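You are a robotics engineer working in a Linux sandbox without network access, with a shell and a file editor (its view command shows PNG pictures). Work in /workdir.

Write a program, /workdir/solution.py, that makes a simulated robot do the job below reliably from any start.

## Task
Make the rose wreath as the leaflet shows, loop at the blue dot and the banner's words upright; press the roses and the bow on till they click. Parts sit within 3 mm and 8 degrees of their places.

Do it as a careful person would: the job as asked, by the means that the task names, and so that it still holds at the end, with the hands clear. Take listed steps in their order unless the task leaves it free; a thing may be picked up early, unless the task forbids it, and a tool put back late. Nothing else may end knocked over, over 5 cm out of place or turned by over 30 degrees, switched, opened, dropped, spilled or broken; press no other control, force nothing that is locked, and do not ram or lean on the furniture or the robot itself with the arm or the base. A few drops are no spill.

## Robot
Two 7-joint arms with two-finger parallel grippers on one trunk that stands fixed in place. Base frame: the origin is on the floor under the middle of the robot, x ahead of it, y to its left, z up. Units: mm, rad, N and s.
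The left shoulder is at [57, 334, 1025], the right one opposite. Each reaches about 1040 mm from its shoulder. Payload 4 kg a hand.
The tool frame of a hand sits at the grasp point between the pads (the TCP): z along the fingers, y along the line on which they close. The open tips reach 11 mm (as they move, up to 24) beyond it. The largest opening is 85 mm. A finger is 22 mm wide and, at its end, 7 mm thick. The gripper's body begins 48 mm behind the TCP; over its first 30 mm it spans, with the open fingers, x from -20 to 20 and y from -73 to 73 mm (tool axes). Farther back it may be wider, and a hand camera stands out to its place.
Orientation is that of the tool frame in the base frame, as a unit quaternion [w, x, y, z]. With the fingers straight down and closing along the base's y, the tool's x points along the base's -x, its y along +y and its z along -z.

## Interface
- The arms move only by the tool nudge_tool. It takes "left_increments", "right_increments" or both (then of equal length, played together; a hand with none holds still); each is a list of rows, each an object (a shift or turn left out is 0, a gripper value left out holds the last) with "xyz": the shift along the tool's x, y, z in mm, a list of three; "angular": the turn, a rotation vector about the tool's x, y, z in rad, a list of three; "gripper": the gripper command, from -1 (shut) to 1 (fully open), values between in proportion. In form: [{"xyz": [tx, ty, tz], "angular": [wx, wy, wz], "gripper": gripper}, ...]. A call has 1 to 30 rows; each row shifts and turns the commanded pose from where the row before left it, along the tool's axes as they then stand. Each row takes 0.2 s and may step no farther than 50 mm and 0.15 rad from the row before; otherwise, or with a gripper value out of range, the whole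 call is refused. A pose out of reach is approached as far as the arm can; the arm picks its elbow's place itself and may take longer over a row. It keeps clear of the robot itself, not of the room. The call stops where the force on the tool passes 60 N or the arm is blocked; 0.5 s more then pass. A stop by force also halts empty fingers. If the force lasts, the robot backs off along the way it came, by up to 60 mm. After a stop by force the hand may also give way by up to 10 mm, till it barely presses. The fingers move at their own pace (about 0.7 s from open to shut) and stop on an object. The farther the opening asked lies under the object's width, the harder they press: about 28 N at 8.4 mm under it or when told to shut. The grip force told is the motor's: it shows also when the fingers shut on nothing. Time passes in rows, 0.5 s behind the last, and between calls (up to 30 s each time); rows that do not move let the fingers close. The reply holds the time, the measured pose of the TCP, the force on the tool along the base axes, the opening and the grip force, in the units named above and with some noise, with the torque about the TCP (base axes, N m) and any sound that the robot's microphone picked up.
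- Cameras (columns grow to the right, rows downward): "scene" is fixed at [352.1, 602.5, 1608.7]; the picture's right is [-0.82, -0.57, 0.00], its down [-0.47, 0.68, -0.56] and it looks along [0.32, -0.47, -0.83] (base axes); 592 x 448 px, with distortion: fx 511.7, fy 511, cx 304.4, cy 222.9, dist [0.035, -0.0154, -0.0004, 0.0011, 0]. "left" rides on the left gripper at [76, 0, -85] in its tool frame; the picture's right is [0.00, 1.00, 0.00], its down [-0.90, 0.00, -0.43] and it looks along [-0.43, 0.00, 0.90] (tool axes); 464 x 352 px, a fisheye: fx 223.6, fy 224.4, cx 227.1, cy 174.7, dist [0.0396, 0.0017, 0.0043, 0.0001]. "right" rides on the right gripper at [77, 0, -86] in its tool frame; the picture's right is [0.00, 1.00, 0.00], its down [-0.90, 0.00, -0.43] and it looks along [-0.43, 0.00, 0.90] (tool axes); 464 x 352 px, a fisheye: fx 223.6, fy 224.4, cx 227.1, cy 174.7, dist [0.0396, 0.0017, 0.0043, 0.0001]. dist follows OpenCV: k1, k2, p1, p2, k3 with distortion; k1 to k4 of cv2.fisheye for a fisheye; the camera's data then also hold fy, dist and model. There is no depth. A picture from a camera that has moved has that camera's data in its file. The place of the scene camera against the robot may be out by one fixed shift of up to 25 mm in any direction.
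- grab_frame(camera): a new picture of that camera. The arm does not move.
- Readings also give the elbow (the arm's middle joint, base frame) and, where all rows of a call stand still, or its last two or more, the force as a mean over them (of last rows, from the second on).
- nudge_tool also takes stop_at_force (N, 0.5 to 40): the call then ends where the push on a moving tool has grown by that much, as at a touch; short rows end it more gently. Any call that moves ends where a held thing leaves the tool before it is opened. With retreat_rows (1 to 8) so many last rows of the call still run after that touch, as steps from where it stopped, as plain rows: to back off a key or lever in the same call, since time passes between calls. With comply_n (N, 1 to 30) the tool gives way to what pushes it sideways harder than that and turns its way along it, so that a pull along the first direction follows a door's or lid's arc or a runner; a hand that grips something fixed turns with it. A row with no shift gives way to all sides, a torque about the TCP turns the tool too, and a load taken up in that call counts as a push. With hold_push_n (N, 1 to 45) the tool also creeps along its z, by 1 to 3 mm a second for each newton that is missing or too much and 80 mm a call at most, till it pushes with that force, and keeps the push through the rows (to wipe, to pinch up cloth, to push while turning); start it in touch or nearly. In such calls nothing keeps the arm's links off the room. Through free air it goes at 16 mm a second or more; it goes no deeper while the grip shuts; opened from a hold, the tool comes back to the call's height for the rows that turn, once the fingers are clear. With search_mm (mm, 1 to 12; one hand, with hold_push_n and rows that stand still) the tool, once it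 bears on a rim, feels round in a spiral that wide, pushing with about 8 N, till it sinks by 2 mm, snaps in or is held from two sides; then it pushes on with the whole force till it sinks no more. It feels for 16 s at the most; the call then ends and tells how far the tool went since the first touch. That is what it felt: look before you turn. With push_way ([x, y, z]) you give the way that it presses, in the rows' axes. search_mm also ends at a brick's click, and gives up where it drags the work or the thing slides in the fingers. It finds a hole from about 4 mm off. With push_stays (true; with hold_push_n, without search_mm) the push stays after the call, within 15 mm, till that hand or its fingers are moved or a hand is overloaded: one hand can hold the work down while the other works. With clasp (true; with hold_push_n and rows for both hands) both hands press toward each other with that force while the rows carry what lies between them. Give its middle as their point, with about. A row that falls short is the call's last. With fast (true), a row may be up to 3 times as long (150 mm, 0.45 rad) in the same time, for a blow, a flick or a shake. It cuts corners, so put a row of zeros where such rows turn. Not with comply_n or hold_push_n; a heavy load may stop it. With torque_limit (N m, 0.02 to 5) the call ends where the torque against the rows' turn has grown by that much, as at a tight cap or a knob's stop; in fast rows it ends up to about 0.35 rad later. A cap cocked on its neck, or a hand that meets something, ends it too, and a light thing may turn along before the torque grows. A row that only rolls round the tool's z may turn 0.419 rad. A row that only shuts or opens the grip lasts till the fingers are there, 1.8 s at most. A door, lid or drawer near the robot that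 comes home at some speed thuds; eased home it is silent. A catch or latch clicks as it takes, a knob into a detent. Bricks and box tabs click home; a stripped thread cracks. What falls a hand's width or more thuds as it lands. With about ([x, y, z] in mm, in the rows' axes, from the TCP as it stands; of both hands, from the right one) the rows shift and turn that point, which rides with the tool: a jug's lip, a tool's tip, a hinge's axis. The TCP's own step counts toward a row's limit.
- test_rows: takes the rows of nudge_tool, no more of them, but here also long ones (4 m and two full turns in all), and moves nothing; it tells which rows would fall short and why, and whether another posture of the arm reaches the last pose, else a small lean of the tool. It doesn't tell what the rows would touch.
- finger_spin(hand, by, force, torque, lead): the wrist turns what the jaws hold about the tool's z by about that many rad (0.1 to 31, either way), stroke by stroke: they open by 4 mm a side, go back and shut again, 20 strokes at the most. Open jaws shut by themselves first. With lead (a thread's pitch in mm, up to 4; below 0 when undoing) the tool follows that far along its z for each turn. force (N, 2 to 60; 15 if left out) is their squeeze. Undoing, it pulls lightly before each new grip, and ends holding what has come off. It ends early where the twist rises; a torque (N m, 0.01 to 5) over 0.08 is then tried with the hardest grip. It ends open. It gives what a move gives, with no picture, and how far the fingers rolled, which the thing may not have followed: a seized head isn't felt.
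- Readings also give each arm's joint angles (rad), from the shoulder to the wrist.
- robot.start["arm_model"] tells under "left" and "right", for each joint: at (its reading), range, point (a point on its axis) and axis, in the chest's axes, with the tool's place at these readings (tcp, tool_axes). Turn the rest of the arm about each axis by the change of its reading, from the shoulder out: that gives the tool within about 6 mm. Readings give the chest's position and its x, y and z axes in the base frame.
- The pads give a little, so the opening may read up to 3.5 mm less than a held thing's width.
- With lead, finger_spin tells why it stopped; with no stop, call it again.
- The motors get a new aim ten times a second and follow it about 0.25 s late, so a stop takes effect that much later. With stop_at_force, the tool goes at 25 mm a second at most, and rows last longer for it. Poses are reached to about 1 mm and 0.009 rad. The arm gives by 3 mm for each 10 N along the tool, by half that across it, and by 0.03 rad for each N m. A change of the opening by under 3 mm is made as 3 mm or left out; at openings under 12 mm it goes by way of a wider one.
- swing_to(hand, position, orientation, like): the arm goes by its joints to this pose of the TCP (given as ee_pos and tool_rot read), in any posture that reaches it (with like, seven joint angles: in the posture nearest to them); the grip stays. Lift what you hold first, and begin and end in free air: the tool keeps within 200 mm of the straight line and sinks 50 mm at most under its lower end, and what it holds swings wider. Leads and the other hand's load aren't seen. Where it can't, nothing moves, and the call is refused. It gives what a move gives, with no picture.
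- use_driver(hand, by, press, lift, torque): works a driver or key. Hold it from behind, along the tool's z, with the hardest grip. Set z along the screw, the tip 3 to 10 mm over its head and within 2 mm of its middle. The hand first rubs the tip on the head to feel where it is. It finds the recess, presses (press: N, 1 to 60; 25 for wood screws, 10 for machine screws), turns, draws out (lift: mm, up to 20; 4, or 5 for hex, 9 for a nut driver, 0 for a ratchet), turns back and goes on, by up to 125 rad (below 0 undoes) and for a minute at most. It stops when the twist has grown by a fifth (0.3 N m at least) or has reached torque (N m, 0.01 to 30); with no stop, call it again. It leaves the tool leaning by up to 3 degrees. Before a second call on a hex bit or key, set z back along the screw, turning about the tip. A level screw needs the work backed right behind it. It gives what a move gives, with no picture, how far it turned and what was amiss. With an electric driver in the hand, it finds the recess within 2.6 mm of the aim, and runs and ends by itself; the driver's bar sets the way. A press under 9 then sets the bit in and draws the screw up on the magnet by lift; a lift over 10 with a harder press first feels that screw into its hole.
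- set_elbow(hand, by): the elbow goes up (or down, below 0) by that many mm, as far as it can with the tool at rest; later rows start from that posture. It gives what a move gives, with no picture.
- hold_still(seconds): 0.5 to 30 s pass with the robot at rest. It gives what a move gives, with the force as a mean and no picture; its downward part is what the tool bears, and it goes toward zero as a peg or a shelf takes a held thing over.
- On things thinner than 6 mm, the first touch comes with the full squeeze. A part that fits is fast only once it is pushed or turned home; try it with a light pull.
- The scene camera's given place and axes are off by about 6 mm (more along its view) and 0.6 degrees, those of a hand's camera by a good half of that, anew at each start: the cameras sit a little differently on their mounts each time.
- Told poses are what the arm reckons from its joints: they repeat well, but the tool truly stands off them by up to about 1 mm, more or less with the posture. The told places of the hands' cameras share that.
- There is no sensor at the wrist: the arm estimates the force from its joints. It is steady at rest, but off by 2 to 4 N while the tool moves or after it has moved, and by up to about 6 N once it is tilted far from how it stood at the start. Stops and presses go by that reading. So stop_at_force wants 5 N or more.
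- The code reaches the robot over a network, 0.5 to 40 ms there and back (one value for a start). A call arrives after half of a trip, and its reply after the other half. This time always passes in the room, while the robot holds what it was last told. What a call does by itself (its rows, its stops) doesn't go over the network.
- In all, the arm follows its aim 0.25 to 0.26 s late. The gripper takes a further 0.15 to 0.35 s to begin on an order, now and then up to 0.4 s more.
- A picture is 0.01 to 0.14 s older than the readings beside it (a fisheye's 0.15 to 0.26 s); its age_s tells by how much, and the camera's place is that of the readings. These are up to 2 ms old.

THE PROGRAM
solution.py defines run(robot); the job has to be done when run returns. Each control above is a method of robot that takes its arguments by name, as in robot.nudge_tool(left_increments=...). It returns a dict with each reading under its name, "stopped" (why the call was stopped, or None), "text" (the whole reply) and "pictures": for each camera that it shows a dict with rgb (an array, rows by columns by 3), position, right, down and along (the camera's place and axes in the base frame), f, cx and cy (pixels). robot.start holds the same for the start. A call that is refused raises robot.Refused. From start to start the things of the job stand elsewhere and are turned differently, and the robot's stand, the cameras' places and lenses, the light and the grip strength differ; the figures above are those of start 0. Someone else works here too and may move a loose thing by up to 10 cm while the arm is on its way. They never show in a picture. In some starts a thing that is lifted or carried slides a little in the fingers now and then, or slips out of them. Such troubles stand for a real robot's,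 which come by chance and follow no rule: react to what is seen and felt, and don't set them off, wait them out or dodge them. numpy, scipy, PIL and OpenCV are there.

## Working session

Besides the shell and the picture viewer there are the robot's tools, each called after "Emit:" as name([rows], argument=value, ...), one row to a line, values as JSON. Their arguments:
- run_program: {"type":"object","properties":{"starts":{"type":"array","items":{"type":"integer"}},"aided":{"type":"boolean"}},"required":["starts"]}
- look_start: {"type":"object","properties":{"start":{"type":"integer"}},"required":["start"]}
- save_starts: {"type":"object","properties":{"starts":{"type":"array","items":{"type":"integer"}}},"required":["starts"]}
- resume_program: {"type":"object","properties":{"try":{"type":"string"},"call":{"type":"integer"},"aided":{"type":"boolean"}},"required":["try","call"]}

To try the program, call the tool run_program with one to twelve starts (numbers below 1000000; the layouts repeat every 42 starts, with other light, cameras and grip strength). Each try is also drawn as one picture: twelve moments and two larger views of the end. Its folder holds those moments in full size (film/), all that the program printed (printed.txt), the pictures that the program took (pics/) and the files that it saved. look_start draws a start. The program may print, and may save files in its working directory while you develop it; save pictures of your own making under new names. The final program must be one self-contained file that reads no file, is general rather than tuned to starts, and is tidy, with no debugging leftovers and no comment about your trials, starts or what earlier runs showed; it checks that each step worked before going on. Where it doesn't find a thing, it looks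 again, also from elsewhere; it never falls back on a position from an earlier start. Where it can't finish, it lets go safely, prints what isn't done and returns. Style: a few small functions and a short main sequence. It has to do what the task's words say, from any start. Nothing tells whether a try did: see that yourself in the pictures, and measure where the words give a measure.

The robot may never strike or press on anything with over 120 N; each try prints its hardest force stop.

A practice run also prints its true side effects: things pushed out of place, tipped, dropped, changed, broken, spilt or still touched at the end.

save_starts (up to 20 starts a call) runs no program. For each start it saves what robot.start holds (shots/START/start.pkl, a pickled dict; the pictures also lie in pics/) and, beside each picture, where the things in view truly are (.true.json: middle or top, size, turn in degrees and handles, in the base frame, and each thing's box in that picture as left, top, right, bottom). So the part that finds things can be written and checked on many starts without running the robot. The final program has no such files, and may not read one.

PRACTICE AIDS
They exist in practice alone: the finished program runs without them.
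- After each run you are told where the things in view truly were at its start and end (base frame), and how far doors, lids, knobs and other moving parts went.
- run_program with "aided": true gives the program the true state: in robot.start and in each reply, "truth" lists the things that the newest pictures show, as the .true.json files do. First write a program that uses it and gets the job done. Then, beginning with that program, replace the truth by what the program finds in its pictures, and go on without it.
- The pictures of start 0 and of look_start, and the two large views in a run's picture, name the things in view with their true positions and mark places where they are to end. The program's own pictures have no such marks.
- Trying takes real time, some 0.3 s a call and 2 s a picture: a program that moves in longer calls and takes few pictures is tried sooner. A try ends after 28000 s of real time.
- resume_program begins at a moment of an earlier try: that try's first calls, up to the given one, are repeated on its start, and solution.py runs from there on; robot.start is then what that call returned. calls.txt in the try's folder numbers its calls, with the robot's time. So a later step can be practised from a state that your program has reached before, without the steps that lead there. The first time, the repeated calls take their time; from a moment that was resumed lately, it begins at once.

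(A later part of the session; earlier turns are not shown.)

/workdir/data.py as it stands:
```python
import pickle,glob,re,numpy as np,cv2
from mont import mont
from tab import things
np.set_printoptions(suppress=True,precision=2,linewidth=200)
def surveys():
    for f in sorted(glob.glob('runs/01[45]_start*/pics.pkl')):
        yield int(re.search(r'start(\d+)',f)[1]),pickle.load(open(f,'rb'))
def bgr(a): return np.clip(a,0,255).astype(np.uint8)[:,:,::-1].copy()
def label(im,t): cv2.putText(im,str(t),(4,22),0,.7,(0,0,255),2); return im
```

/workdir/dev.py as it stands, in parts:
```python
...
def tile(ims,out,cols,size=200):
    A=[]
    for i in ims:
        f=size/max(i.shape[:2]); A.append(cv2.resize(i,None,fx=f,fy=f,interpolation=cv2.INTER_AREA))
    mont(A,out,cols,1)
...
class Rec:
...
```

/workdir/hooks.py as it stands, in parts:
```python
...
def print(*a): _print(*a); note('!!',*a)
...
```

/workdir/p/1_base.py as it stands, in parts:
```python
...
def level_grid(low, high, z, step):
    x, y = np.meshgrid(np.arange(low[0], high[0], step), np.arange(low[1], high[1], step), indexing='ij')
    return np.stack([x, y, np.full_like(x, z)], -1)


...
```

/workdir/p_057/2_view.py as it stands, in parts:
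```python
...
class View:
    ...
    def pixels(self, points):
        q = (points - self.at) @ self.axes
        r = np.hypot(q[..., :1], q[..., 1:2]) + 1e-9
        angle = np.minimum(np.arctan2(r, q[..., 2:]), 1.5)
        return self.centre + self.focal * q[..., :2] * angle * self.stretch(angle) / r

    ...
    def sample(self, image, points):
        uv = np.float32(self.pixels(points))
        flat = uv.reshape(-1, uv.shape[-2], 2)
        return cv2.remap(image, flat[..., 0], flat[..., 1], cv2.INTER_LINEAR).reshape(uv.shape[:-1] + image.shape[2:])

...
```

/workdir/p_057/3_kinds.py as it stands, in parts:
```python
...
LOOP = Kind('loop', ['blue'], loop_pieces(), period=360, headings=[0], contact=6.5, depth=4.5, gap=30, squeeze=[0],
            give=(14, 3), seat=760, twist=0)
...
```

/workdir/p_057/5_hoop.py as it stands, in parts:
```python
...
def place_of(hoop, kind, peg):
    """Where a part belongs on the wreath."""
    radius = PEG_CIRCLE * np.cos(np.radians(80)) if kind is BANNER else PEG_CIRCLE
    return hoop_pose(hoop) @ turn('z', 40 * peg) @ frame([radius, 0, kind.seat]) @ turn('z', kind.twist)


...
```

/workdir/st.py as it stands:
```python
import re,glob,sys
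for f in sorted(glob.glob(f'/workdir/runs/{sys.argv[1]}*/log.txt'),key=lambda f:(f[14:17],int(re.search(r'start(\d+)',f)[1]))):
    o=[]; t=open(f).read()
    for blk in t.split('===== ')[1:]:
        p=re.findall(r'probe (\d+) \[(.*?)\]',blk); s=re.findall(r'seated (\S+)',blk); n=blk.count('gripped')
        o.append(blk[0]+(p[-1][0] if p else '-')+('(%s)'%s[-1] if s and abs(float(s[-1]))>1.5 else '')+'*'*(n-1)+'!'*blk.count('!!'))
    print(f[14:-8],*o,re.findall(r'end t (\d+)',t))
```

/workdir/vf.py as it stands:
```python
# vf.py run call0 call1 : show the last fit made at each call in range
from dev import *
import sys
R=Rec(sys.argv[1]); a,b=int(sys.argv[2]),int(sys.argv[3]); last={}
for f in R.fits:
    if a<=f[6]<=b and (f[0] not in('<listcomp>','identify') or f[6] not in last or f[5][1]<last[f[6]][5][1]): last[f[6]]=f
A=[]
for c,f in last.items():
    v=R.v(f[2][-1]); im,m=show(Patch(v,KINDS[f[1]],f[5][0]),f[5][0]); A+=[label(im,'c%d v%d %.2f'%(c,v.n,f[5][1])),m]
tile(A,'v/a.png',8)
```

Emit:
run_program(starts=[253,259,260,261,262,263,264,266,267,268])

```text
start 253: the program ran to its end; ended at 965 s after 662 calls; force stops 0; side effects: none; picture: runs/061_start253/film.png
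truly, at the start (base frame, mm): wreath hoop middle [534.0, -44.0, 765.0], turned -81.0 degrees; greeting banner middle [635.0, 255.0, 769.0], turned -90.0 degrees; hanging loop middle [541.0, 166.0, 769.0], turned 180.0 degrees; leaf pair middle [425.0, 347.0, 768.0], turned -90.0 degrees; leaf pair middle [425.0, 255.0, 768.0], turned -90.0 degrees; leaf pair middle [425.0, 163.0, 768.0], turned -90.0 degrees; leaf pair middle [483.0, 347.0, 768.0], turned -90.0 degrees; leaf pair middle [483.0, 255.0, 768.0], turned -90.0 degrees; leaf pair middle [483.0, 163.0, 768.0], turned -90.0 degrees; leaf pair middle [541.0, 347.0, 768.0], turned -90.0 degrees; leaf pair middle [541.0, 255.0, 768.0], turned -90.0 degrees; wreath rose middle [541.0, -321.0, 774.0], turned 150.0 degrees; wreath rose middle [377.0, -233.0, 765.0], turned -80.0 degrees; wreath rose middle [640.0, -372.0, 774.0], turned 114.0 degrees; wreath rose middle [391.0, -501.0, 765.0], turned 138.0 degrees; wreath rose middle [533.0, -412.0, 774.0], turned 114.0 degrees
truly, at the end (base frame, mm): wreath hoop middle [533.0, -45.0, 765.0], turned -81.0 degrees; greeting banner middle [549.0, -41.0, 761.0], turned -81.0 degrees; hanging loop middle [644.0, -27.0, 765.0], turned -81.0 degrees; leaf pair middle [474.0, 28.0, 767.0], turned -31.0 degrees; leaf pair middle [594.0, 25.0, 767.0], turned -111.0 degrees; leaf pair middle [442.0, -27.0, 767.0], turned -171.0 degrees; leaf pair middle [613.0, -92.0, 767.0], turned -10.0 degrees; leaf pair middle [500.0, -131.0, 767.0], turned -91.0 degrees; leaf pair middle [563.0, -132.0, 767.0], turned -49.0 degrees; leaf pair middle [452.0, -89.0, 767.0], turned -131.0 degrees; leaf pair middle [535.0, 49.0, 767.0], turned -71.0 degrees; wreath rose middle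 [594.0, 26.0, 789.0], turned -176.0 degrees; wreath rose middle [451.0, -90.0, 789.0], turned -63.0 degrees; wreath rose middle [474.0, 28.0, 789.0], turned 158.0 degrees; wreath rose middle [563.0, -132.0, 789.0], turned -159.0 degrees; wreath rose middle [534.0, 48.0, 789.0], turned 164.0 degrees

start 259: the program ran to its end; ended at 806 s after 587 calls; force stops 0; side effects: none; picture: runs/061_start259/film.png
truly, at the start (base frame, mm): wreath hoop middle [638.0, 61.0, 765.0], turned -98.0 degrees; greeting banner middle [740.0, 361.0, 769.0], turned -88.0 degrees; hanging loop middle [649.0, 269.0, 769.0], turned -178.0 degrees; leaf pair middle [527.0, 445.0, 768.0], turned -88.0 degrees; leaf pair middle [530.0, 353.0, 768.0], turned -88.0 degrees; leaf pair middle [534.0, 261.0, 768.0], turned -88.0 degrees; leaf pair middle [585.0, 448.0, 768.0], turned -88.0 degrees; leaf pair middle [588.0, 356.0, 768.0], turned -88.0 degrees; leaf pair middle [592.0, 264.0, 768.0], turned -88.0 degrees; leaf pair middle [643.0, 450.0, 768.0], turned -88.0 degrees; leaf pair middle [646.0, 358.0, 768.0], turned -88.0 degrees; wreath rose middle [619.0, -269.0, 774.0], turned -133.0 degrees; wreath rose middle [565.0, -131.0, 774.0], turned 108.0 degrees; wreath rose middle [690.0, -232.0, 774.0], turned 168.0 degrees; wreath rose middle [494.0, -323.0, 774.0], turned 151.0 degrees; wreath rose middle [627.0, -357.0, 774.0], turned 92.0 degrees
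truly, at the end (base frame, mm): wreath hoop middle [571.0, 56.0, 765.0], turned -99.0 degrees; greeting banner middle [588.0, 54.0, 761.0], turned -99.0 degrees; hanging loop middle [682.0, 40.0, 765.0], turned -98.0 degrees; leaf pair middle [490.0, 101.0, 767.0], turned -9.0 degrees; leaf pair middle [537.0, 143.0, 767.0], turned -48.0 degrees; leaf pair middle [633.0, -13.0, 767.0], turned -28.0 degrees; leaf pair middle [601.0, 145.0, 767.0], turned -90.0 degrees; leaf pair middle [650.0, 105.0, 767.0], turned -128.0 degrees; leaf pair middle [480.0, 38.0, 767.0], turned -149.0 degrees; leaf pair middle [513.0, -16.0, 767.0], turned -108.0 degrees; leaf pair middle [574.0, -36.0, 767.0], turned -68.0 degrees; wreath rose middle [651.0, 105.0, 789.0], turned -89.0 degrees; wreath rose middle [601.0, 144.0, 789.0], turned 26.0 degrees; wreath rose middle [537.0, 143.0, 789.0], turned -158.0 degrees; wreath rose middle [573.0, -37.0, 789.0], turned -163.0 degrees; wreath rose middle [480.0, 38.0, 789.0], turned 132.0 degrees

start 260: the program ran to its end; ended at 834 s after 609 calls; force stops 0; side effects: none; picture: runs/061_start260/film.png
truly, at the start (base frame, mm): wreath hoop middle [681.0, -56.0, 765.0], turned -89.0 degrees; greeting banner middle [724.0, 241.0, 769.0], turned -94.0 degrees; hanging loop middle [623.0, 160.0, 769.0], turned 176.0 degrees; leaf pair middle [521.0, 349.0, 768.0], turned -94.0 degrees; leaf pair middle [514.0, 258.0, 768.0], turned -94.0 degrees; leaf pair middle [507.0, 166.0, 768.0], turned -94.0 degrees; leaf pair middle [579.0, 345.0, 768.0], turned -94.0 degrees; leaf pair middle [572.0, 253.0, 768.0], turned -94.0 degrees; leaf pair middle [565.0, 162.0, 768.0], turned -94.0 degrees; leaf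 pair middle [637.0, 340.0, 768.0], turned -94.0 degrees; leaf pair middle [630.0, 249.0, 768.0], turned -94.0 degrees; wreath rose middle [645.0, -334.0, 774.0], turned -135.0 degrees; wreath rose middle [555.0, -291.0, 774.0], turned 25.0 degrees; wreath rose middle [775.0, -328.0, 774.0], turned 102.0 degrees; wreath rose middle [560.0, -465.0, 774.0], turned -119.0 degrees; wreath rose middle [666.0, -421.0, 774.0], turned 14.0 degrees
truly, at the end (base frame, mm): wreath hoop middle [617.0, -54.0, 765.0], turned -90.0 degrees; greeting banner middle [633.0, -53.0, 761.0], turned -90.0 degrees; hanging loop middle [728.0, -53.0, 765.0], turned -90.0 degrees; leaf pair middle [570.0, 27.0, 767.0], turned -40.0 degrees; leaf pair middle [634.0, -145.0, 767.0], turned -61.0 degrees; leaf pair middle [530.0, -85.0, 767.0], turned -139.0 degrees; leaf pair middle [529.0, -21.0, 767.0], turned -179.0 degrees; leaf pair middle [571.0, -134.0, 767.0], turned -100.0 degrees; leaf pair middle [688.0, 7.0, 767.0], turned -120.0 degrees; leaf pair middle [688.0, -113.0, 767.0], turned -19.0 degrees; leaf pair middle [633.0, 38.0, 767.0], turned -80.0 degrees; wreath rose middle [688.0, 6.0, 789.0], turned 143.0 degrees; wreath rose middle [530.0, -86.0, 789.0], turned 43.0 degrees; wreath rose middle [570.0, 27.0, 789.0], turned 137.0 degrees; wreath rose middle [530.0, -22.0, 789.0], turned -141.0 degrees; wreath rose middle [633.0, 38.0, 789.0], turned 57.0 degrees

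start 261: the program ran to its end; ended at 864 s after 614 calls; force stops 0; side effects: none; picture: runs/061_start261/film.png
truly, at the start (base frame, mm): wreath hoop middle [622.0, -87.0, 765.0], turned -91.0 degrees; greeting banner middle [685.0, 205.0, 769.0], turned -90.0 degrees; hanging loop middle [591.0, 116.0, 769.0], turned 180.0 degrees; leaf pair middle [475.0, 297.0, 768.0], turned -90.0 degrees; leaf pair middle [475.0, 205.0, 768.0], turned -90.0 degrees; leaf pair middle [475.0, 113.0, 768.0], turned -90.0 degrees; leaf pair middle [533.0, 297.0, 768.0], turned -90.0 degrees; leaf pair middle [533.0, 205.0, 768.0], turned -90.0 degrees; leaf pair middle [533.0, 113.0, 768.0], turned -90.0 degrees; leaf pair middle [591.0, 297.0, 768.0], turned -90.0 degrees; leaf pair middle [591.0, 205.0, 768.0], turned -90.0 degrees; wreath rose middle [554.0, -372.0, 774.0], turned -29.0 degrees; wreath rose middle [502.0, -286.0, 774.0], turned -93.0 degrees; wreath rose middle [756.0, -454.0, 765.0], turned 45.0 degrees; wreath rose middle [493.0, -465.0, 774.0], turned -93.0 degrees; wreath rose middle [587.0, -483.0, 774.0], turned -96.0 degrees
truly, at the end (base frame, mm): wreath hoop middle [593.0, -90.0, 765.0], turned -91.0 degrees; greeting banner middle [610.0, -90.0, 761.0], turned -91.0 degrees; hanging loop middle [705.0, -93.0, 765.0], turned -92.0 degrees; leaf pair middle [607.0, -181.0, 767.0], turned -61.0 degrees; leaf pair middle [545.0, -169.0, 767.0], turned -101.0 degrees; leaf pair middle [663.0, -151.0, 767.0], turned -21.0 degrees; leaf pair middle [666.0, -32.0, 767.0], turned -122.0 degrees; leaf pair middle [612.0, 2.0, 767.0], turned -81.0 degrees; leaf pair middle [549.0, -8.0, 767.0], turned -41.0 degrees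; leaf pair middle [506.0, -119.0, 767.0], turned -141.0 degrees; leaf pair middle [506.0, -56.0, 767.0], turned 179.0 degrees; wreath rose middle [666.0, -32.0, 789.0], turned 0.0 degrees; wreath rose middle [612.0, 1.0, 789.0], turned -58.0 degrees; wreath rose middle [663.0, -151.0, 789.0], turned 8.0 degrees; wreath rose middle [507.0, -56.0, 789.0], turned 20.0 degrees; wreath rose middle [505.0, -119.0, 789.0], turned -60.0 degrees

start 262: the program ran to its end; ended at 918 s after 637 calls; force stops 0; side effects: none; picture: runs/061_start262/film.png
truly, at the start (base frame, mm): wreath hoop middle [677.0, 21.0, 765.0], turned -89.0 degrees; greeting banner middle [777.0, 302.0, 769.0], turned -90.0 degrees; hanging loop middle [684.0, 212.0, 769.0], turned -180.0 degrees; leaf pair middle [567.0, 392.0, 768.0], turned -90.0 degrees; leaf pair middle [567.0, 300.0, 768.0], turned -90.0 degrees; leaf pair middle [568.0, 208.0, 768.0], turned -90.0 degrees; leaf pair middle [625.0, 393.0, 768.0], turned -90.0 degrees; leaf pair middle [625.0, 301.0, 768.0], turned -90.0 degrees; leaf pair middle [626.0, 209.0, 768.0], turned -90.0 degrees; leaf pair middle [683.0, 393.0, 768.0], turned -90.0 degrees; leaf pair middle [683.0, 301.0, 768.0], turned -90.0 degrees; wreath rose middle [673.0, -271.0, 774.0], turned -113.0 degrees; wreath rose middle [562.0, -238.0, 774.0], turned -3.0 degrees; wreath rose middle [767.0, -312.0, 774.0], turned -6.0 degrees; wreath rose middle [630.0, -452.0, 765.0], turned -50.0 degrees; wreath rose middle [696.0, -400.0, 774.0], turned 31.0 degrees
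truly, at the end (base frame, mm): wreath hoop middle [618.0, 25.0, 765.0], turned -89.0 degrees; greeting banner middle [633.0, 26.0, 761.0], turned -89.0 degrees; hanging loop middle [729.0, 26.0, 765.0], turned -90.0 degrees; leaf pair middle [570.0, 106.0, 767.0], turned -39.0 degrees; leaf pair middle [530.0, 57.0, 767.0], turned -179.0 degrees; leaf pair middle [572.0, -55.0, 767.0], turned -99.0 degrees; leaf pair middle [530.0, -7.0, 767.0], turned -138.0 degrees; leaf pair middle [689.0, -33.0, 767.0], turned -19.0 degrees; leaf pair middle [635.0, -66.0, 767.0], turned -59.0 degrees; leaf pair middle [632.0, 117.0, 767.0], turned -79.0 degrees; leaf pair middle [688.0, 86.0, 767.0], turned -119.0 degrees; wreath rose middle [688.0, 86.0, 789.0], turned -175.0 degrees; wreath rose middle [633.0, 117.0, 789.0], turned 119.0 degrees; wreath rose middle [570.0, 105.0, 789.0], turned 39.0 degrees; wreath rose middle [635.0, -66.0, 789.0], turned 20.0 degrees; wreath rose middle [531.0, -7.0, 789.0], turned 68.0 degrees

start 263: the program ran to its end; ended at 1034 s after 706 calls; force stops 0; side effects: none; picture: runs/061_start263/film.png
truly, at the start (base frame, mm): wreath hoop middle [587.0, 11.0, 765.0], turned -95.0 degrees; greeting banner middle [646.0, 297.0, 769.0], turned -91.0 degrees; hanging loop middle [550.0, 210.0, 769.0], turned 179.0 degrees; leaf pair middle [438.0, 393.0, 768.0], turned -91.0 degrees; leaf pair middle [436.0, 301.0, 768.0], turned -91.0 degrees; leaf pair middle [434.0, 209.0, 768.0], turned -91.0 degrees; leaf pair middle [496.0, 392.0, 768.0], turned -91.0 degrees; leaf pair middle [494.0, 300.0, 768.0], turned -91.0 degrees; leaf pair middle [492.0, 208.0, 768.0], turned -91.0 degrees; leaf pair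 middle [554.0, 391.0, 768.0], turned -91.0 degrees; leaf pair middle [552.0, 299.0, 768.0], turned -91.0 degrees; wreath rose middle [547.0, -365.0, 774.0], turned 9.0 degrees; wreath rose middle [400.0, -197.0, 774.0], turned -63.0 degrees; wreath rose middle [639.0, -300.0, 774.0], turned -92.0 degrees; wreath rose middle [400.0, -431.0, 774.0], turned 90.0 degrees; wreath rose middle [529.0, -453.0, 765.0], turned -116.0 degrees
truly, at the end (base frame, mm): wreath hoop middle [578.0, 16.0, 765.0], turned -95.0 degrees; greeting banner middle [595.0, 15.0, 761.0], turned -95.0 degrees; hanging loop middle [677.0, 26.0, 765.0], turned -20.0 degrees; leaf pair middle [645.0, -49.0, 767.0], turned -26.0 degrees; leaf pair middle [539.0, 100.0, 767.0], turned -43.0 degrees; leaf pair middle [526.0, -60.0, 767.0], turned -104.0 degrees; leaf pair middle [654.0, 69.0, 767.0], turned -125.0 degrees; leaf pair middle [602.0, 106.0, 767.0], turned -85.0 degrees; leaf pair middle [587.0, -77.0, 767.0], turned -64.0 degrees; leaf pair middle [494.0, 55.0, 767.0], turned -5.0 degrees; leaf pair middle [489.0, -8.0, 767.0], turned -144.0 degrees; wreath rose middle [654.0, 70.0, 789.0], turned -94.0 degrees; wreath rose middle [602.0, 106.0, 789.0], turned 23.0 degrees; wreath rose middle [539.0, 100.0, 789.0], turned -38.0 degrees; wreath rose middle [587.0, -76.0, 789.0], turned 131.0 degrees; wreath rose middle [489.0, -8.0, 789.0], turned -31.0 degrees

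start 264: the program ran to its end; ended at 1039 s after 705 calls; force stops 0; side effects: none; picture: runs/061_start264/film.png
truly, at the start (base frame, mm): wreath hoop middle [637.0, -35.0, 765.0], turned -87.0 degrees; greeting banner middle [735.0, 255.0, 769.0], turned -90.0 degrees; hanging loop middle [641.0, 166.0, 769.0], turned 180.0 degrees; leaf pair middle [525.0, 347.0, 768.0], turned -90.0 degrees; leaf pair middle [525.0, 255.0, 768.0], turned -90.0 degrees; leaf pair middle [525.0, 163.0, 768.0], turned -90.0 degrees; leaf pair middle [583.0, 347.0, 768.0], turned -90.0 degrees; leaf pair middle [583.0, 255.0, 768.0], turned -90.0 degrees; leaf pair middle [583.0, 163.0, 768.0], turned -90.0 degrees; leaf pair middle [641.0, 347.0, 768.0], turned -90.0 degrees; leaf pair middle [641.0, 255.0, 768.0], turned -90.0 degrees; wreath rose middle [602.0, -321.0, 774.0], turned -6.0 degrees; wreath rose middle [536.0, -193.0, 765.0], turned 28.0 degrees; wreath rose middle [687.0, -331.0, 774.0], turned -106.0 degrees; wreath rose middle [513.0, -471.0, 774.0], turned 0.0 degrees; wreath rose middle [615.0, -506.0, 765.0], turned -166.0 degrees
truly, at the end (base frame, mm): wreath hoop middle [619.0, -32.0, 765.0], turned -87.0 degrees; greeting banner middle [635.0, -31.0, 761.0], turned -87.0 degrees; hanging loop middle [730.0, -26.0, 765.0], turned -87.0 degrees; leaf pair middle [640.0, -122.0, 767.0], turned -56.0 degrees; leaf pair middle [693.0, -88.0, 767.0], turned -17.0 degrees; leaf pair middle [577.0, -115.0, 767.0], turned -97.0 degrees; leaf pair middle [534.0, -68.0, 767.0], turned -137.0 degrees; leaf pair middle [687.0, 32.0, 767.0], turned -117.0 degrees; leaf pair middle [631.0, 61.0, 767.0], turned -77.0 degrees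; leaf pair middle [568.0, 46.0, 767.0], turned -37.0 degrees; leaf pair middle [530.0, -4.0, 767.0], turned -177.0 degrees; wreath rose middle [687.0, 31.0, 789.0], turned -112.0 degrees; wreath rose middle [533.0, -68.0, 789.0], turned 34.0 degrees; wreath rose middle [693.0, -88.0, 789.0], turned -85.0 degrees; wreath rose middle [530.0, -5.0, 789.0], turned 51.0 degrees; wreath rose middle [630.0, 60.0, 789.0], turned -72.0 degrees

start 266: the program ran to its end; ended at 837 s after 597 calls; force stops 0; side effects: none; picture: runs/061_start266/film.png
truly, at the start (base frame, mm): wreath hoop middle [605.0, -97.0, 765.0], turned -86.0 degrees; greeting banner middle [681.0, 196.0, 769.0], turned -94.0 degrees; hanging loop middle [580.0, 114.0, 769.0], turned 176.0 degrees; leaf pair middle [478.0, 303.0, 768.0], turned -94.0 degrees; leaf pair middle [471.0, 211.0, 768.0], turned -94.0 degrees; leaf pair middle [465.0, 119.0, 768.0], turned -94.0 degrees; leaf pair middle [536.0, 298.0, 768.0], turned -94.0 degrees; leaf pair middle [529.0, 207.0, 768.0], turned -94.0 degrees; leaf pair middle [522.0, 115.0, 768.0], turned -94.0 degrees; leaf pair middle [593.0, 294.0, 768.0], turned -94.0 degrees; leaf pair middle [587.0, 203.0, 768.0], turned -94.0 degrees; wreath rose middle [616.0, -337.0, 774.0], turned 64.0 degrees; wreath rose middle [548.0, -259.0, 774.0], turned -89.0 degrees; wreath rose middle [709.0, -387.0, 774.0], turned -145.0 degrees; wreath rose middle [499.0, -551.0, 766.0], turned -170.0 degrees; wreath rose middle [567.0, -505.0, 774.0], turned -131.0 degrees
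truly, at the end (base frame, mm): wreath hoop middle [591.0, -100.0, 765.0], turned -85.0 degrees; greeting banner middle [607.0, -98.0, 761.0], turned -85.0 degrees; hanging loop middle [702.0, -90.0, 765.0], turned -85.0 degrees; leaf pair middle [501.0, -76.0, 767.0], turned -174.0 degrees; leaf pair middle [667.0, -153.0, 767.0], turned -15.0 degrees; leaf pair middle [657.0, -34.0, 767.0], turned -115.0 degrees; leaf pair middle [552.0, -184.0, 767.0], turned -95.0 degrees; leaf pair middle [599.0, -7.0, 767.0], turned -74.0 degrees; leaf pair middle [537.0, -24.0, 767.0], turned -35.0 degrees; leaf pair middle [615.0, -189.0, 767.0], turned -56.0 degrees; leaf pair middle [507.0, -139.0, 767.0], turned -135.0 degrees; wreath rose middle [657.0, -34.0, 789.0], turned 94.0 degrees; wreath rose middle [599.0, -7.0, 789.0], turned -69.0 degrees; wreath rose middle [667.0, -153.0, 789.0], turned -124.0 degrees; wreath rose middle [615.0, -190.0, 789.0], turned -130.0 degrees; wreath rose middle [507.0, -139.0, 789.0], turned -95.0 degrees

start 267: the program ran to its end; ended at 1105 s after 788 calls; force stops 0; side effects: none; picture: runs/061_start267/film.png
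truly, at the start (base frame, mm): wreath hoop middle [732.0, -31.0, 765.0], turned -89.0 degrees; greeting banner middle [785.0, 255.0, 769.0], turned -90.0 degrees; hanging loop middle [691.0, 166.0, 769.0], turned 180.0 degrees; leaf pair middle [575.0, 347.0, 768.0], turned -90.0 degrees; leaf pair middle [575.0, 255.0, 768.0], turned -90.0 degrees; leaf pair middle [575.0, 163.0, 768.0], turned -90.0 degrees; leaf pair middle [633.0, 347.0, 768.0], turned -90.0 degrees; leaf pair middle [633.0, 255.0, 768.0], turned -90.0 degrees; leaf pair middle [633.0, 163.0, 768.0], turned -90.0 degrees; leaf pair middle [691.0, 347.0, 768.0], turned -90.0 degrees; leaf pair middle [691.0, 255.0, 768.0], turned -90.0 degrees; wreath rose middle [751.0, -353.0, 774.0], turned 178.0 degrees; wreath rose middle [559.0, -283.0, 774.0], turned 129.0 degrees; wreath rose middle [850.0, -372.0, 774.0], turned -123.0 degrees; wreath rose middle [589.0, -483.0, 768.0], turned -114.0 degrees; wreath rose middle [698.0, -430.0, 774.0], turned -94.0 degrees
truly, at the end (base frame, mm): wreath hoop middle [620.0, -29.0, 765.0], turned -87.0 degrees; greeting banner middle [636.0, -27.0, 761.0], turned -87.0 degrees; hanging loop middle [731.0, -24.0, 765.0], turned -87.0 degrees; leaf pair middle [535.0, -64.0, 767.0], turned -137.0 degrees; leaf pair middle [577.0, -111.0, 767.0], turned -97.0 degrees; leaf pair middle [693.0, -85.0, 767.0], turned -17.0 degrees; leaf pair middle [688.0, 34.0, 767.0], turned 64.0 degrees; leaf pair middle [631.0, 64.0, 767.0], turned -77.0 degrees; leaf pair middle [570.0, 50.0, 767.0], turned -37.0 degrees; leaf pair middle [531.0, -1.0, 767.0], turned -177.0 degrees; leaf pair middle [641.0, -119.0, 767.0], turned -56.0 degrees; wreath rose middle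 [688.0, 34.0, 789.0], turned -152.0 degrees; wreath rose middle [534.0, -65.0, 789.0], turned 78.0 degrees; wreath rose middle [694.0, -85.0, 789.0], turned -98.0 degrees; wreath rose middle [640.0, -119.0, 789.0], turned -62.0 degrees; wreath rose middle [632.0, 64.0, 789.0], turned -54.0 degrees
Peg 5: the pink rose has slid in the fingers.
Peg 0: the bow does not sit right.

start 268: the program ran to its end; ended at 860 s after 624 calls; force stops 0; side effects: none; picture: runs/061_start268/film.png
truly, at the start (base frame, mm): wreath hoop middle [669.0, -78.0, 765.0], turned -86.0 degrees; greeting banner middle [792.0, 215.0, 769.0], turned -87.0 degrees; hanging loop middle [703.0, 121.0, 769.0], turned -177.0 degrees; leaf pair middle [577.0, 294.0, 768.0], turned -87.0 degrees; leaf pair middle [582.0, 203.0, 768.0], turned -87.0 degrees; leaf pair middle [587.0, 111.0, 768.0], turned -87.0 degrees; leaf pair middle [634.0, 298.0, 768.0], turned -87.0 degrees; leaf pair middle [640.0, 206.0, 768.0], turned -87.0 degrees; leaf pair middle [645.0, 114.0, 768.0], turned -87.0 degrees; leaf pair middle [692.0, 301.0, 768.0], turned -87.0 degrees; leaf pair middle [698.0, 209.0, 768.0], turned -87.0 degrees; wreath rose middle [723.0, -330.0, 774.0], turned 144.0 degrees; wreath rose middle [596.0, -285.0, 774.0], turned -142.0 degrees; wreath rose middle [849.0, -393.0, 774.0], turned 0.0 degrees; wreath rose middle [607.0, -480.0, 774.0], turned -92.0 degrees; wreath rose middle [706.0, -500.0, 774.0], turned -61.0 degrees
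truly, at the end (base frame, mm): wreath hoop middle [605.0, -77.0, 765.0], turned -85.0 degrees; greeting banner middle [622.0, -76.0, 761.0], turned -85.0 degrees; hanging loop middle [716.0, -68.0, 765.0], turned -86.0 degrees; leaf pair middle [522.0, -116.0, 767.0], turned -135.0 degrees; leaf pair middle [630.0, -167.0, 767.0], turned -55.0 degrees; leaf pair middle [614.0, 15.0, 767.0], turned -74.0 degrees; leaf pair middle [516.0, -53.0, 767.0], turned -175.0 degrees; leaf pair middle [553.0, -1.0, 767.0], turned -34.0 degrees; leaf pair middle [672.0, -11.0, 767.0], turned -115.0 degrees; leaf pair middle [682.0, -130.0, 767.0], turned -15.0 degrees; leaf pair middle [566.0, -162.0, 767.0], turned -95.0 degrees; wreath rose middle [671.0, -11.0, 789.0], turned 165.0 degrees; wreath rose middle [521.0, -116.0, 789.0], turned -156.0 degrees; wreath rose middle [682.0, -130.0, 789.0], turned 19.0 degrees; wreath rose middle [516.0, -53.0, 789.0], turned -49.0 degrees; wreath rose middle [614.0, 16.0, 789.0], turned -43.0 degrees
```

```bash
cd /workdir; python st.py 061; grep -v "view\|pinch\|hoop\|tries\|first\|standing\|drift\|press\|probe\|seated\|in hand\|clings\| peg \[" runs/061_start263/log.txt | cut -c1-150 | sed -n 1,16p;  grep -n "=====\|drag\|set down" runs/061_start263/log.txt | cut -c1-150 | tail -22
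```

```text
061_start253 b0 l0 l0 l0 l0 l0 l0 l0 l0 l0 w0 w0 p0 p0* y0 y0 r0 r0* b0* ['964']
061_start259 b0 l0 l4 l0 l0 l0 l0 l3 l0 l0 w0 w0 p0 p0 y0 y0 r0 r0 b0 ['805']
061_start260 b0 l0 l0 l0 l0 l0 l0 l0 l0 l0 w0 w0 p0 p0 y2 y0 r0 r0 b0* ['834']
061_start261 b0 l0 l3 l0 l0 l0 l0 l0 l0 l0 w0 w0 p4 p0 y0 y0* r0 r0 b0 ['864']
061_start262 b0 l0 l0 l0 l0 l0 l0 l0 l0 l0 w0 w0 p0 p0 y0 y0 r0 r0* b0* ['917']
061_start263 b0 l1 l0 l0 l0 l0 l0 l0 l0 l0 w0 w0 p0 p0** y0 y0 r0 r0 b4 ['1034']
061_start264 b0 l0 l0 l0 l0 l0 l0 l0 l3 l0 w0 w0 p0* p0* y0 y0 r0 r3 b5* ['1039']
061_start266 b0 l0 l0 l0 l0 l0 l0 l0 l0 l1 w0 w0 p0 p0 y0 y0 r0 r0* b0 ['837']
061_start267 b0 l0 l0 l0 l0 l0 l0 l0 l0 l0 w6 w0 p0 p3*! y0 y0 r0 r0 b4**! ['1104']
061_start268 b4 l0 l0 l0 l0 l0 l0 l0 l0 l0 w0 w0 p0 p0 y0 y0 r0 r0 b0* ['860']
c1 swung [-0.5 0.5 -0.9 1.5 0.4 1.3 2.4]
c3 swung [-0.5 0.5 -0.9 1.5 0.4 1.3 2.4]
c37 ===== banner 0 t 53.80
c49 plan banner <645.1 297.6 766.1|-91.3 -0.7 0.0> 0.02 True 0.99 0.00 45 [88.7 0.0 0.0]
c51 plan banner <645.0 296.1 766.8|-91.4 0.0 0.0> 0.03 True 0.00 0.00 45 [88.6 0.0 0.0]
c56 gripped 27.90 16.90
c64 on peg <0.4 -0.3 0.4|-0.0 -0.0 0.0>
c67 check <-0.5 -0.6 -0.0|0.1 -0.2 -0.1> 0.04
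c67 ===== loop 0 t 96.00
c70 plan loop <549.1 228.1 763.9|-91.5 -0.0 0.2> 0.08 True 0.27 0.00 30 [88.5 -5.0 0.1]
c72 plan loop <548.9 228.1 763.3|-91.3 -0.0 0.0> 0.08 True 0.23 0.00 30 [88.7 -5.0 0.1]
c75 gripped 16.00 29.20
c89 on peg <1.7 -0.4 0.2|-0.2 -0.9 -0.2>
c92 check <0.5 -0.1 0.0|-0.1 -0.1 -0.0> 0.05
c92 ===== leaf pair 1 t 130.80
c95 plan leaf pair <495.2 391.4 762.6|88.7 0.2 -0.1> 0.06 True 0.56 0.00 30 [88.7 0.0 0.0]
21:c37 ===== banner 0 t 53.80
42:c67 ===== loop 0 t 96.00
61:c92 ===== leaf pair 1 t 130.80
81:c114 ===== leaf pair 2 t 161.20
101:c138 ===== leaf pair 3 t 190.80
121:c162 ===== leaf pair 4 t 220.30
141:c185 ===== leaf pair 5 t 250.90
161:c206 ===== leaf pair 6 t 278.70
181:c227 ===== leaf pair 7 t 305.50
201:c250 ===== leaf pair 8 t 334.00
221:c272 ===== white rose 1 t 363.80
251:c314 ===== white rose 6 t 424.50
325:c415 ===== pink rose 2 t 601.40
349:c446 ===== pink rose 5 t 641.70
364:c466 set down <537.6 -386.7 756.6|26.8 2.7 4.7> [-241.9 -45.5 -21.0]
380:c491 set down <559.2 -253.6 756.1|165.1 0.6 0.8> [-75.0 32.8 8.8]
409:c532 ===== yellow rose 3 t 797.10
433:c562 ===== yellow rose 8 t 836.90
456:c590 ===== red rose 4 t 874.20
479:c618 ===== red rose 7 t 910.40
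503:c648 ===== bow 0 t 951.80
```

View /workdir/runs/061_start263/film.png

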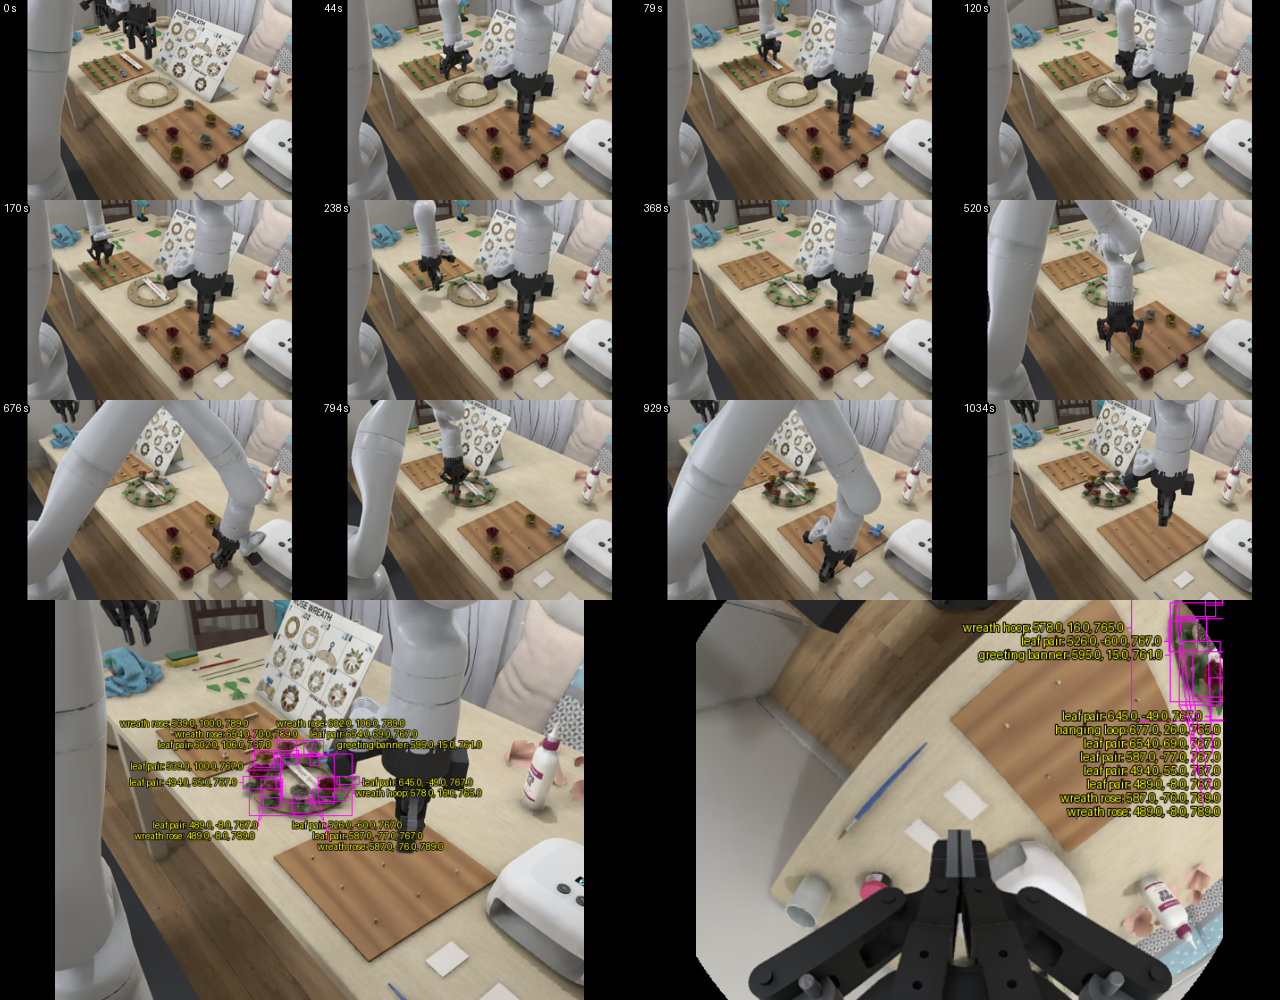

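```bash
cd /workdir; sed -n 251,325p runs/061_start263/log.txt | grep -v "view\|pinch" | cut -c1-190; cat > t50.py <<'E'
import sys
from dev import *
r=Rec(sys.argv[1]); H=r.hoop
goal=place_of(H,LOOP,0); ims=[]
for i,d in enumerate(r.views):
    if d['call']<int(sys.argv[2]): continue
    v=r.v(i); uv=v.pixels(goal[:3,3]); dist=np.linalg.norm(v.at-goal[:3,3])
    if dist<260 and v.sample(v.open,goal[None,:3,3])[0]>.5:
        g=level_grid(goal[:3,3]-60,goal[:3,3]+60,763,.75)[::-1,::-1]
        im=bgr(v.sample(v.rgb,g)).copy(); cv2.putText(im,str(d['call']),(2,14),0,.5,(0,0,255),1); ims.append(im)
print(len(ims)); tile(ims[:48],'v/a.png',8,160)
E
python t50.py 061_start263 90
```

```text
c314 ===== white rose 6 t 424.50
c317 first <636.9 -179.8 755.4|22.8 0.4 0.3> 0.03
c317 plan white rose <636.9 -179.8 755.4|22.8 0.4 0.3> 0.03 True 0.01 0.00 58 [-22.2 0.0 0.0]
c319 poor <635.5 -179.0 749.2|19.6 14.2 11.1> 1.13
c322 first <885.4 -358.1 748.5|44.0 5.8 5.8> 0.56
c328 tries (0.612, 47) (0.662, 21) (0.672, 45) (0.677, 38) (0.685, 15) (0.689, 31) (0.692, 49) (0.766, 154)
c328 poor <881.3 -360.8 750.9|168.2 -47.5 3.3> 0.61
c331 poor <749.0 11.0 756.0|60.0 0.0 0.0> inf
c334 poor <935.0 -130.0 756.0|60.0 0.0 0.0> inf
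c338 first <692.4 -452.5 749.3|66.1 20.5 -3.9> 0.54
c344 tries (0.545, 31) (0.558, 33) (0.563, 44) (0.566, 45) (0.572, 29) (0.575, 44) (0.589, 58) (0.594, 35)
c344 poor <703.7 -436.5 751.3|134.2 3.0 -31.3> 0.55
c347 poor <368.0 -436.0 756.0|48.0 0.0 0.0> inf
c350 poor <881.0 -79.0 756.0|60.0 0.0 0.0> inf
c353 first <306.8 -306.2 753.2|-31.0 51.1 0.7> 0.38
c360 tries (0.624, 23) (0.637, 57) (0.647, 34) (0.659, 49) (0.671, 31) (0.672, 54) (0.674, 21) (0.684, 47)
c360 poor <322.5 -306.2 750.7|56.1 -23.4 0.4> 0.62
c363 poor <857.0 5.0 756.0|60.0 0.0 0.0> inf
c364 poor <935.0 -82.0 756.0|48.0 0.0 0.0> inf
c367 poor <755.0 -217.0 756.0|48.0 0.0 0.0> inf
c370 first <533.2 -437.6 759.1|-167.3 62.2 -23.4> 0.70
c377 tries (1.082, 62) (1.098, 64) (1.114, 63) (1.115, 62) (1.116, 64) (1.125, 65) (1.125, 68) (1.127, 61)
c377 poor <521.6 -435.8 753.5|74.3 -62.2 -13.2> 1.08
c389 first <592.7 -234.9 755.7|23.1 -0.1 0.0> 0.02
c389 plan white rose <592.7 -234.9 755.7|23.1 -0.1 0.0> 0.02 True 0.01 0.00 58 [-141.9 0.0 0.0]
c391 plan white rose <592.8 -234.9 756.0|22.8 -0.0 -0.0> 0.02 True 0.00 0.00 58 [-142.2 0.0 0.0]
c399 gripped 42.80 7.90
c402 drift 0.00 0.72
c402 hoop [119] [578.7 15.5 354.1] 63
c402 peg [1.5 -1.0 0.0] 0.57 [0.8 0.8 9.4]
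c405 probe 0 [0.0 0.0 0.0] -0.31 [-0.7 0.5 3.5] 9.50
c406 seated 0.29 [-1.0 -0.5 2.9]
c407 drift 0.00 0.68
c407 on peg <-0.5 0.0 1.7|165.2 -0.0 0.0>
c410 check <-1.1 0.3 1.5|15.6 -0.0 -0.1> 0.03
c413 press 7 -0.60 [-2.5 -0.6 13.9] False
c414    event None snap 
c414 press 10 -1.80 [-3.2 -1.6 14.9] True
c415 ===== pink rose 2 t 601.40
35
```

View /workdir/v/a.png

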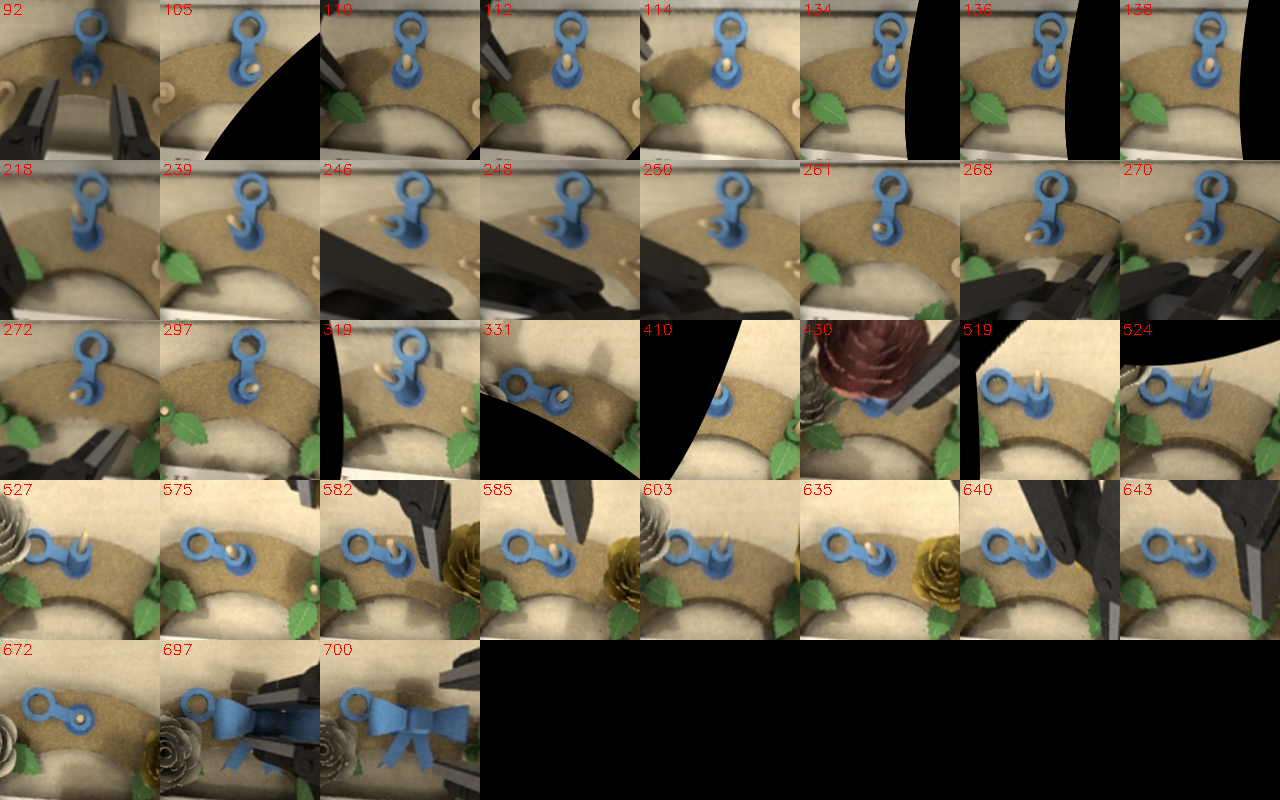

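```bash
cd /workdir; grep "^c3[123]" runs/061_start263/log.txt | grep "view\|event" | cut -c1-150; sed -n 316,336p runs/061_start263/calls.txt | tr '\n' ';'; ls runs/061_start263/film; python - <<'E'
import cv2,glob,numpy as np
fs=sorted(glob.glob('/workdir/runs/061_start263/film/*'))
ims=[cv2.imread(f) for f in fs if 'scene' in f or True]
print([i.shape for i in ims][:3])
cv2.imwrite('/workdir/v/b.png',np.vstack([np.hstack([ims[0],ims[6]]),np.hstack([ims[7],ims[11]])]))
E
python vf.py 061_start263 317 334
```

```text
c31    view 12 left [652.5 58.1 912.8] [99.0 -0.0 -0.0]
c33    view 13 left [563.6 -66.0 912.1] [188.9 -0.2 0.0]
c313    event None snap 
c317    view 88 right [678.1 -200.6 880.0] [-26.2 -0.2 0.1]
c319    view 89 right [637.3 -180.2 822.3] [-22.3 0.0 0.1]
c322    view 90 right [848.2 -334.5 853.2] [-37.1 -18.1 -23.7]
c324    view 91 right [835.8 -390.3 840.3] [-37.1 -18.1 -23.7]
c326    view 92 right [871.6 -343.9 841.0] [-37.1 -18.1 -23.8]
c328    view 93 right [864.6 -284.5 855.7] [-22.4 -11.5 -27.6]
c331    view 94 right [740.5 15.1 889.2] [-22.4 -11.5 -27.6]
c334    view 95 right [867.0 -121.7 890.3] [-7.3 -4.0 -29.7]
c338    view 96 right [692.3 -390.6 879.8] [-277.3 0.0 -0.1]
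316 428.4 s nudge_tool;317 428.4 s grab_frame;318 430.4 s nudge_tool;319 430.4 s grab_frame;320 431.5 s nudge_tool;321 434.6 s nudge_tool;322 434.7 s grab_frame;323 436.7 s nudge_tool;324 436.7 s grab_frame;325 438.6 s nudge_tool;326 438.6 s grab_frame;327 440.9 s nudge_tool;328 440.9 s grab_frame;329 448.7 s nudge_tool;330 451.6 s nudge_tool;331 451.6 s grab_frame;332 452.6 s nudge_tool;333 454.7 s nudge_tool;334 454.7 s grab_frame;335 455.8 s nudge_tool;336 462.6 s nudge_tool;00_0s.png
01_44s.png
02_79s.png
03_120s.png
04_170s.png
05_238s.png
06_368s.png
07_520s.png
08_676s.png
09_794s.png
10_929s.png
11_1034s.png
[(400, 640, 3), (400, 640, 3), (400, 640, 3)]
```

View /workdir/v/b.png

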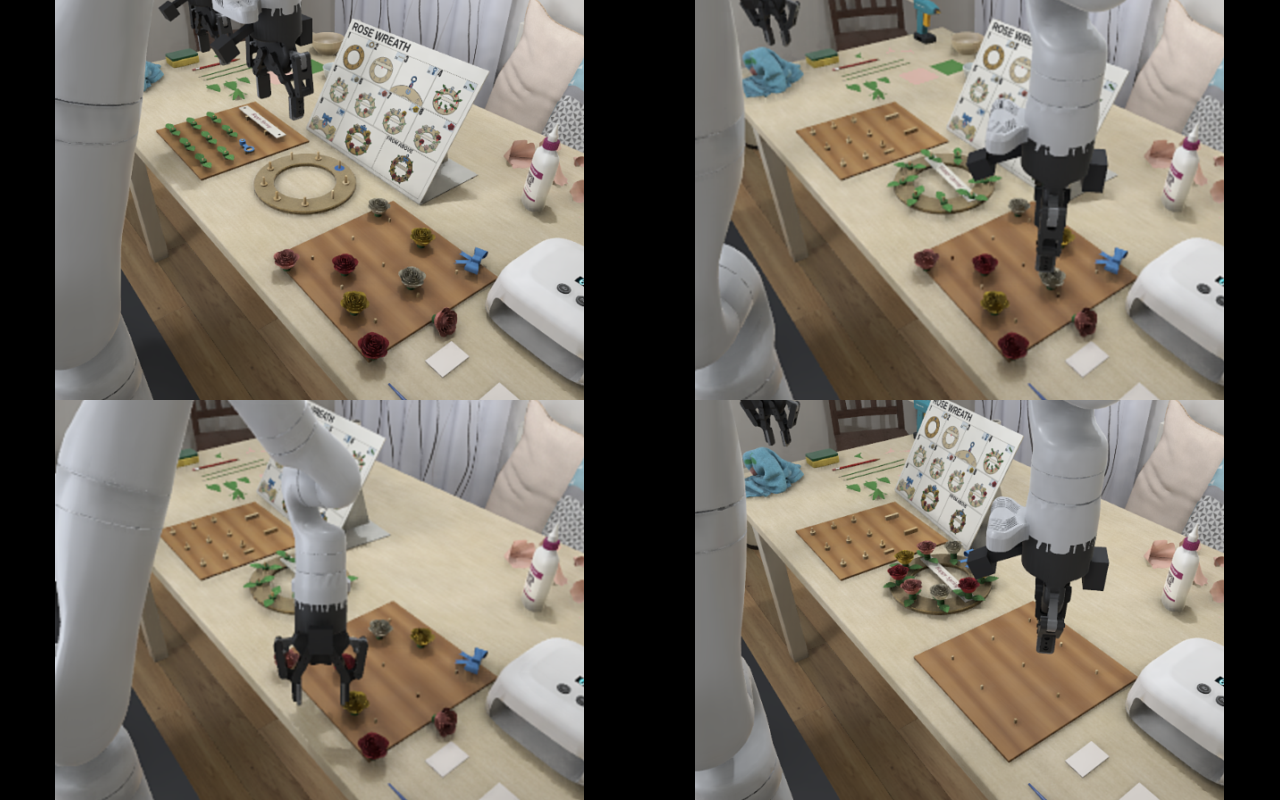

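View /workdir/v/a.png

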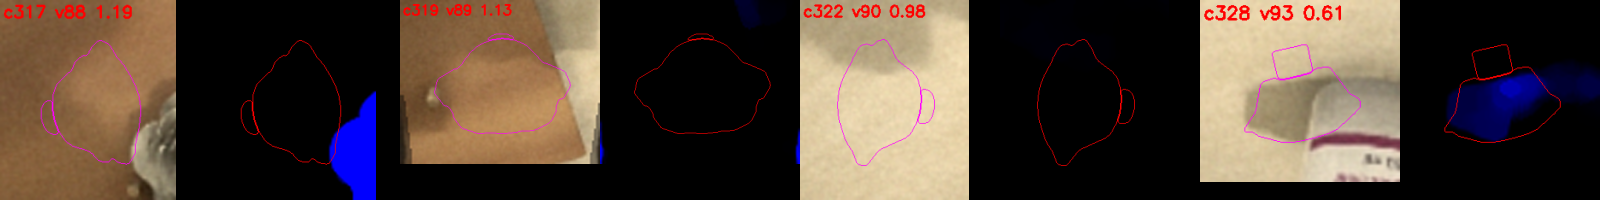

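```bash
cd /workdir; cat > mv.py <<'E'
# mv.py run : things of the room that differ between the first and last film frame
import sys,glob,cv2,numpy as np
for pre in sys.argv[1:]:
  for d in sorted(glob.glob(f'/workdir/runs/{pre}*')):
    fs=sorted(glob.glob(d+'/film/*'))
    if len(fs)<2: continue
    a,b=(cv2.imread(f,0) for f in (fs[0],fs[-1]))
    sift=cv2.SIFT_create(); (ka,da),(kb,db)=sift.detectAndCompute(a,None),sift.detectAndCompute(b,None)
    m=[x for x,y in cv2.BFMatcher().knnMatch(da,db,k=2) if x.distance<.65*y.distance]
    p=np.array([ka[x.queryIdx].pt for x in m]); q=np.array([kb[x.trainIdx].pt for x in m]); s=q-p; n=np.hypot(*s.T)
    mov=np.where(n>1.2)[0]; out=[]; used=set()
    for i in mov:
        if i in used: continue
        g=[j for j in mov if np.hypot(*(p[j]-p[i]))<70 and np.hypot(*(s[j]-s[i]))<max(1.5,.25*n[i])]
        if len(g)>=6 and not used&set(g): used|=set(g); out.append((len(g),p[g].mean(0).round().tolist(),s[g].mean(0).round(1).tolist()))
    print(d.split('/')[-1],(n<=1.2).sum(),out)
E
python mv.py 061 059 045 054 055
```

```text
061_start253 439 []
061_start259 328 []
061_start260 584 []
061_start261 474 [(6, [327.0, 207.0], [155.4, 180.4])]
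061_start262 394 []
061_start263 184 [(18, [356.0, 110.0], [-65.5, -37.4]), (30, [421.0, 118.0], [-86.6, -40.5])]
061_start264 502 []
061_start266 417 []
061_start267 512 []
061_start268 470 []
059_start210 447 []
059_start215 543 []
059_start227 441 []
059_start234 521 []
059_start235 414 []
059_start239 278 []
059_start241 413 []
059_start244 421 []
059_start247 412 []
059_start249 651 []
045_start20 485 []
045_start21 514 []
045_start22 154 []
045_start23 274 []
045_start26 398 []
045_start28 245 []
045_start33 371 []
045_start35 210 []
045_start38 641 []
045_start41 414 []
054_start18 533 []
054_start19 371 [(24, [386.0, 86.0], [1.4, -0.5])]
054_start26 411 []
054_start3 361 []
055_start13 470 []
055_start2 260 [(27, [271.0, 89.0], [3.3, -0.7]), (35, [307.0, 67.0], [2.5, -2.9]), (44, [344.0, 113.0], [4.0, -5.0]), (28, [387.0, 85.0], [2.8, -7.4])]
055_start4 63 []
055_start6 477 []
```

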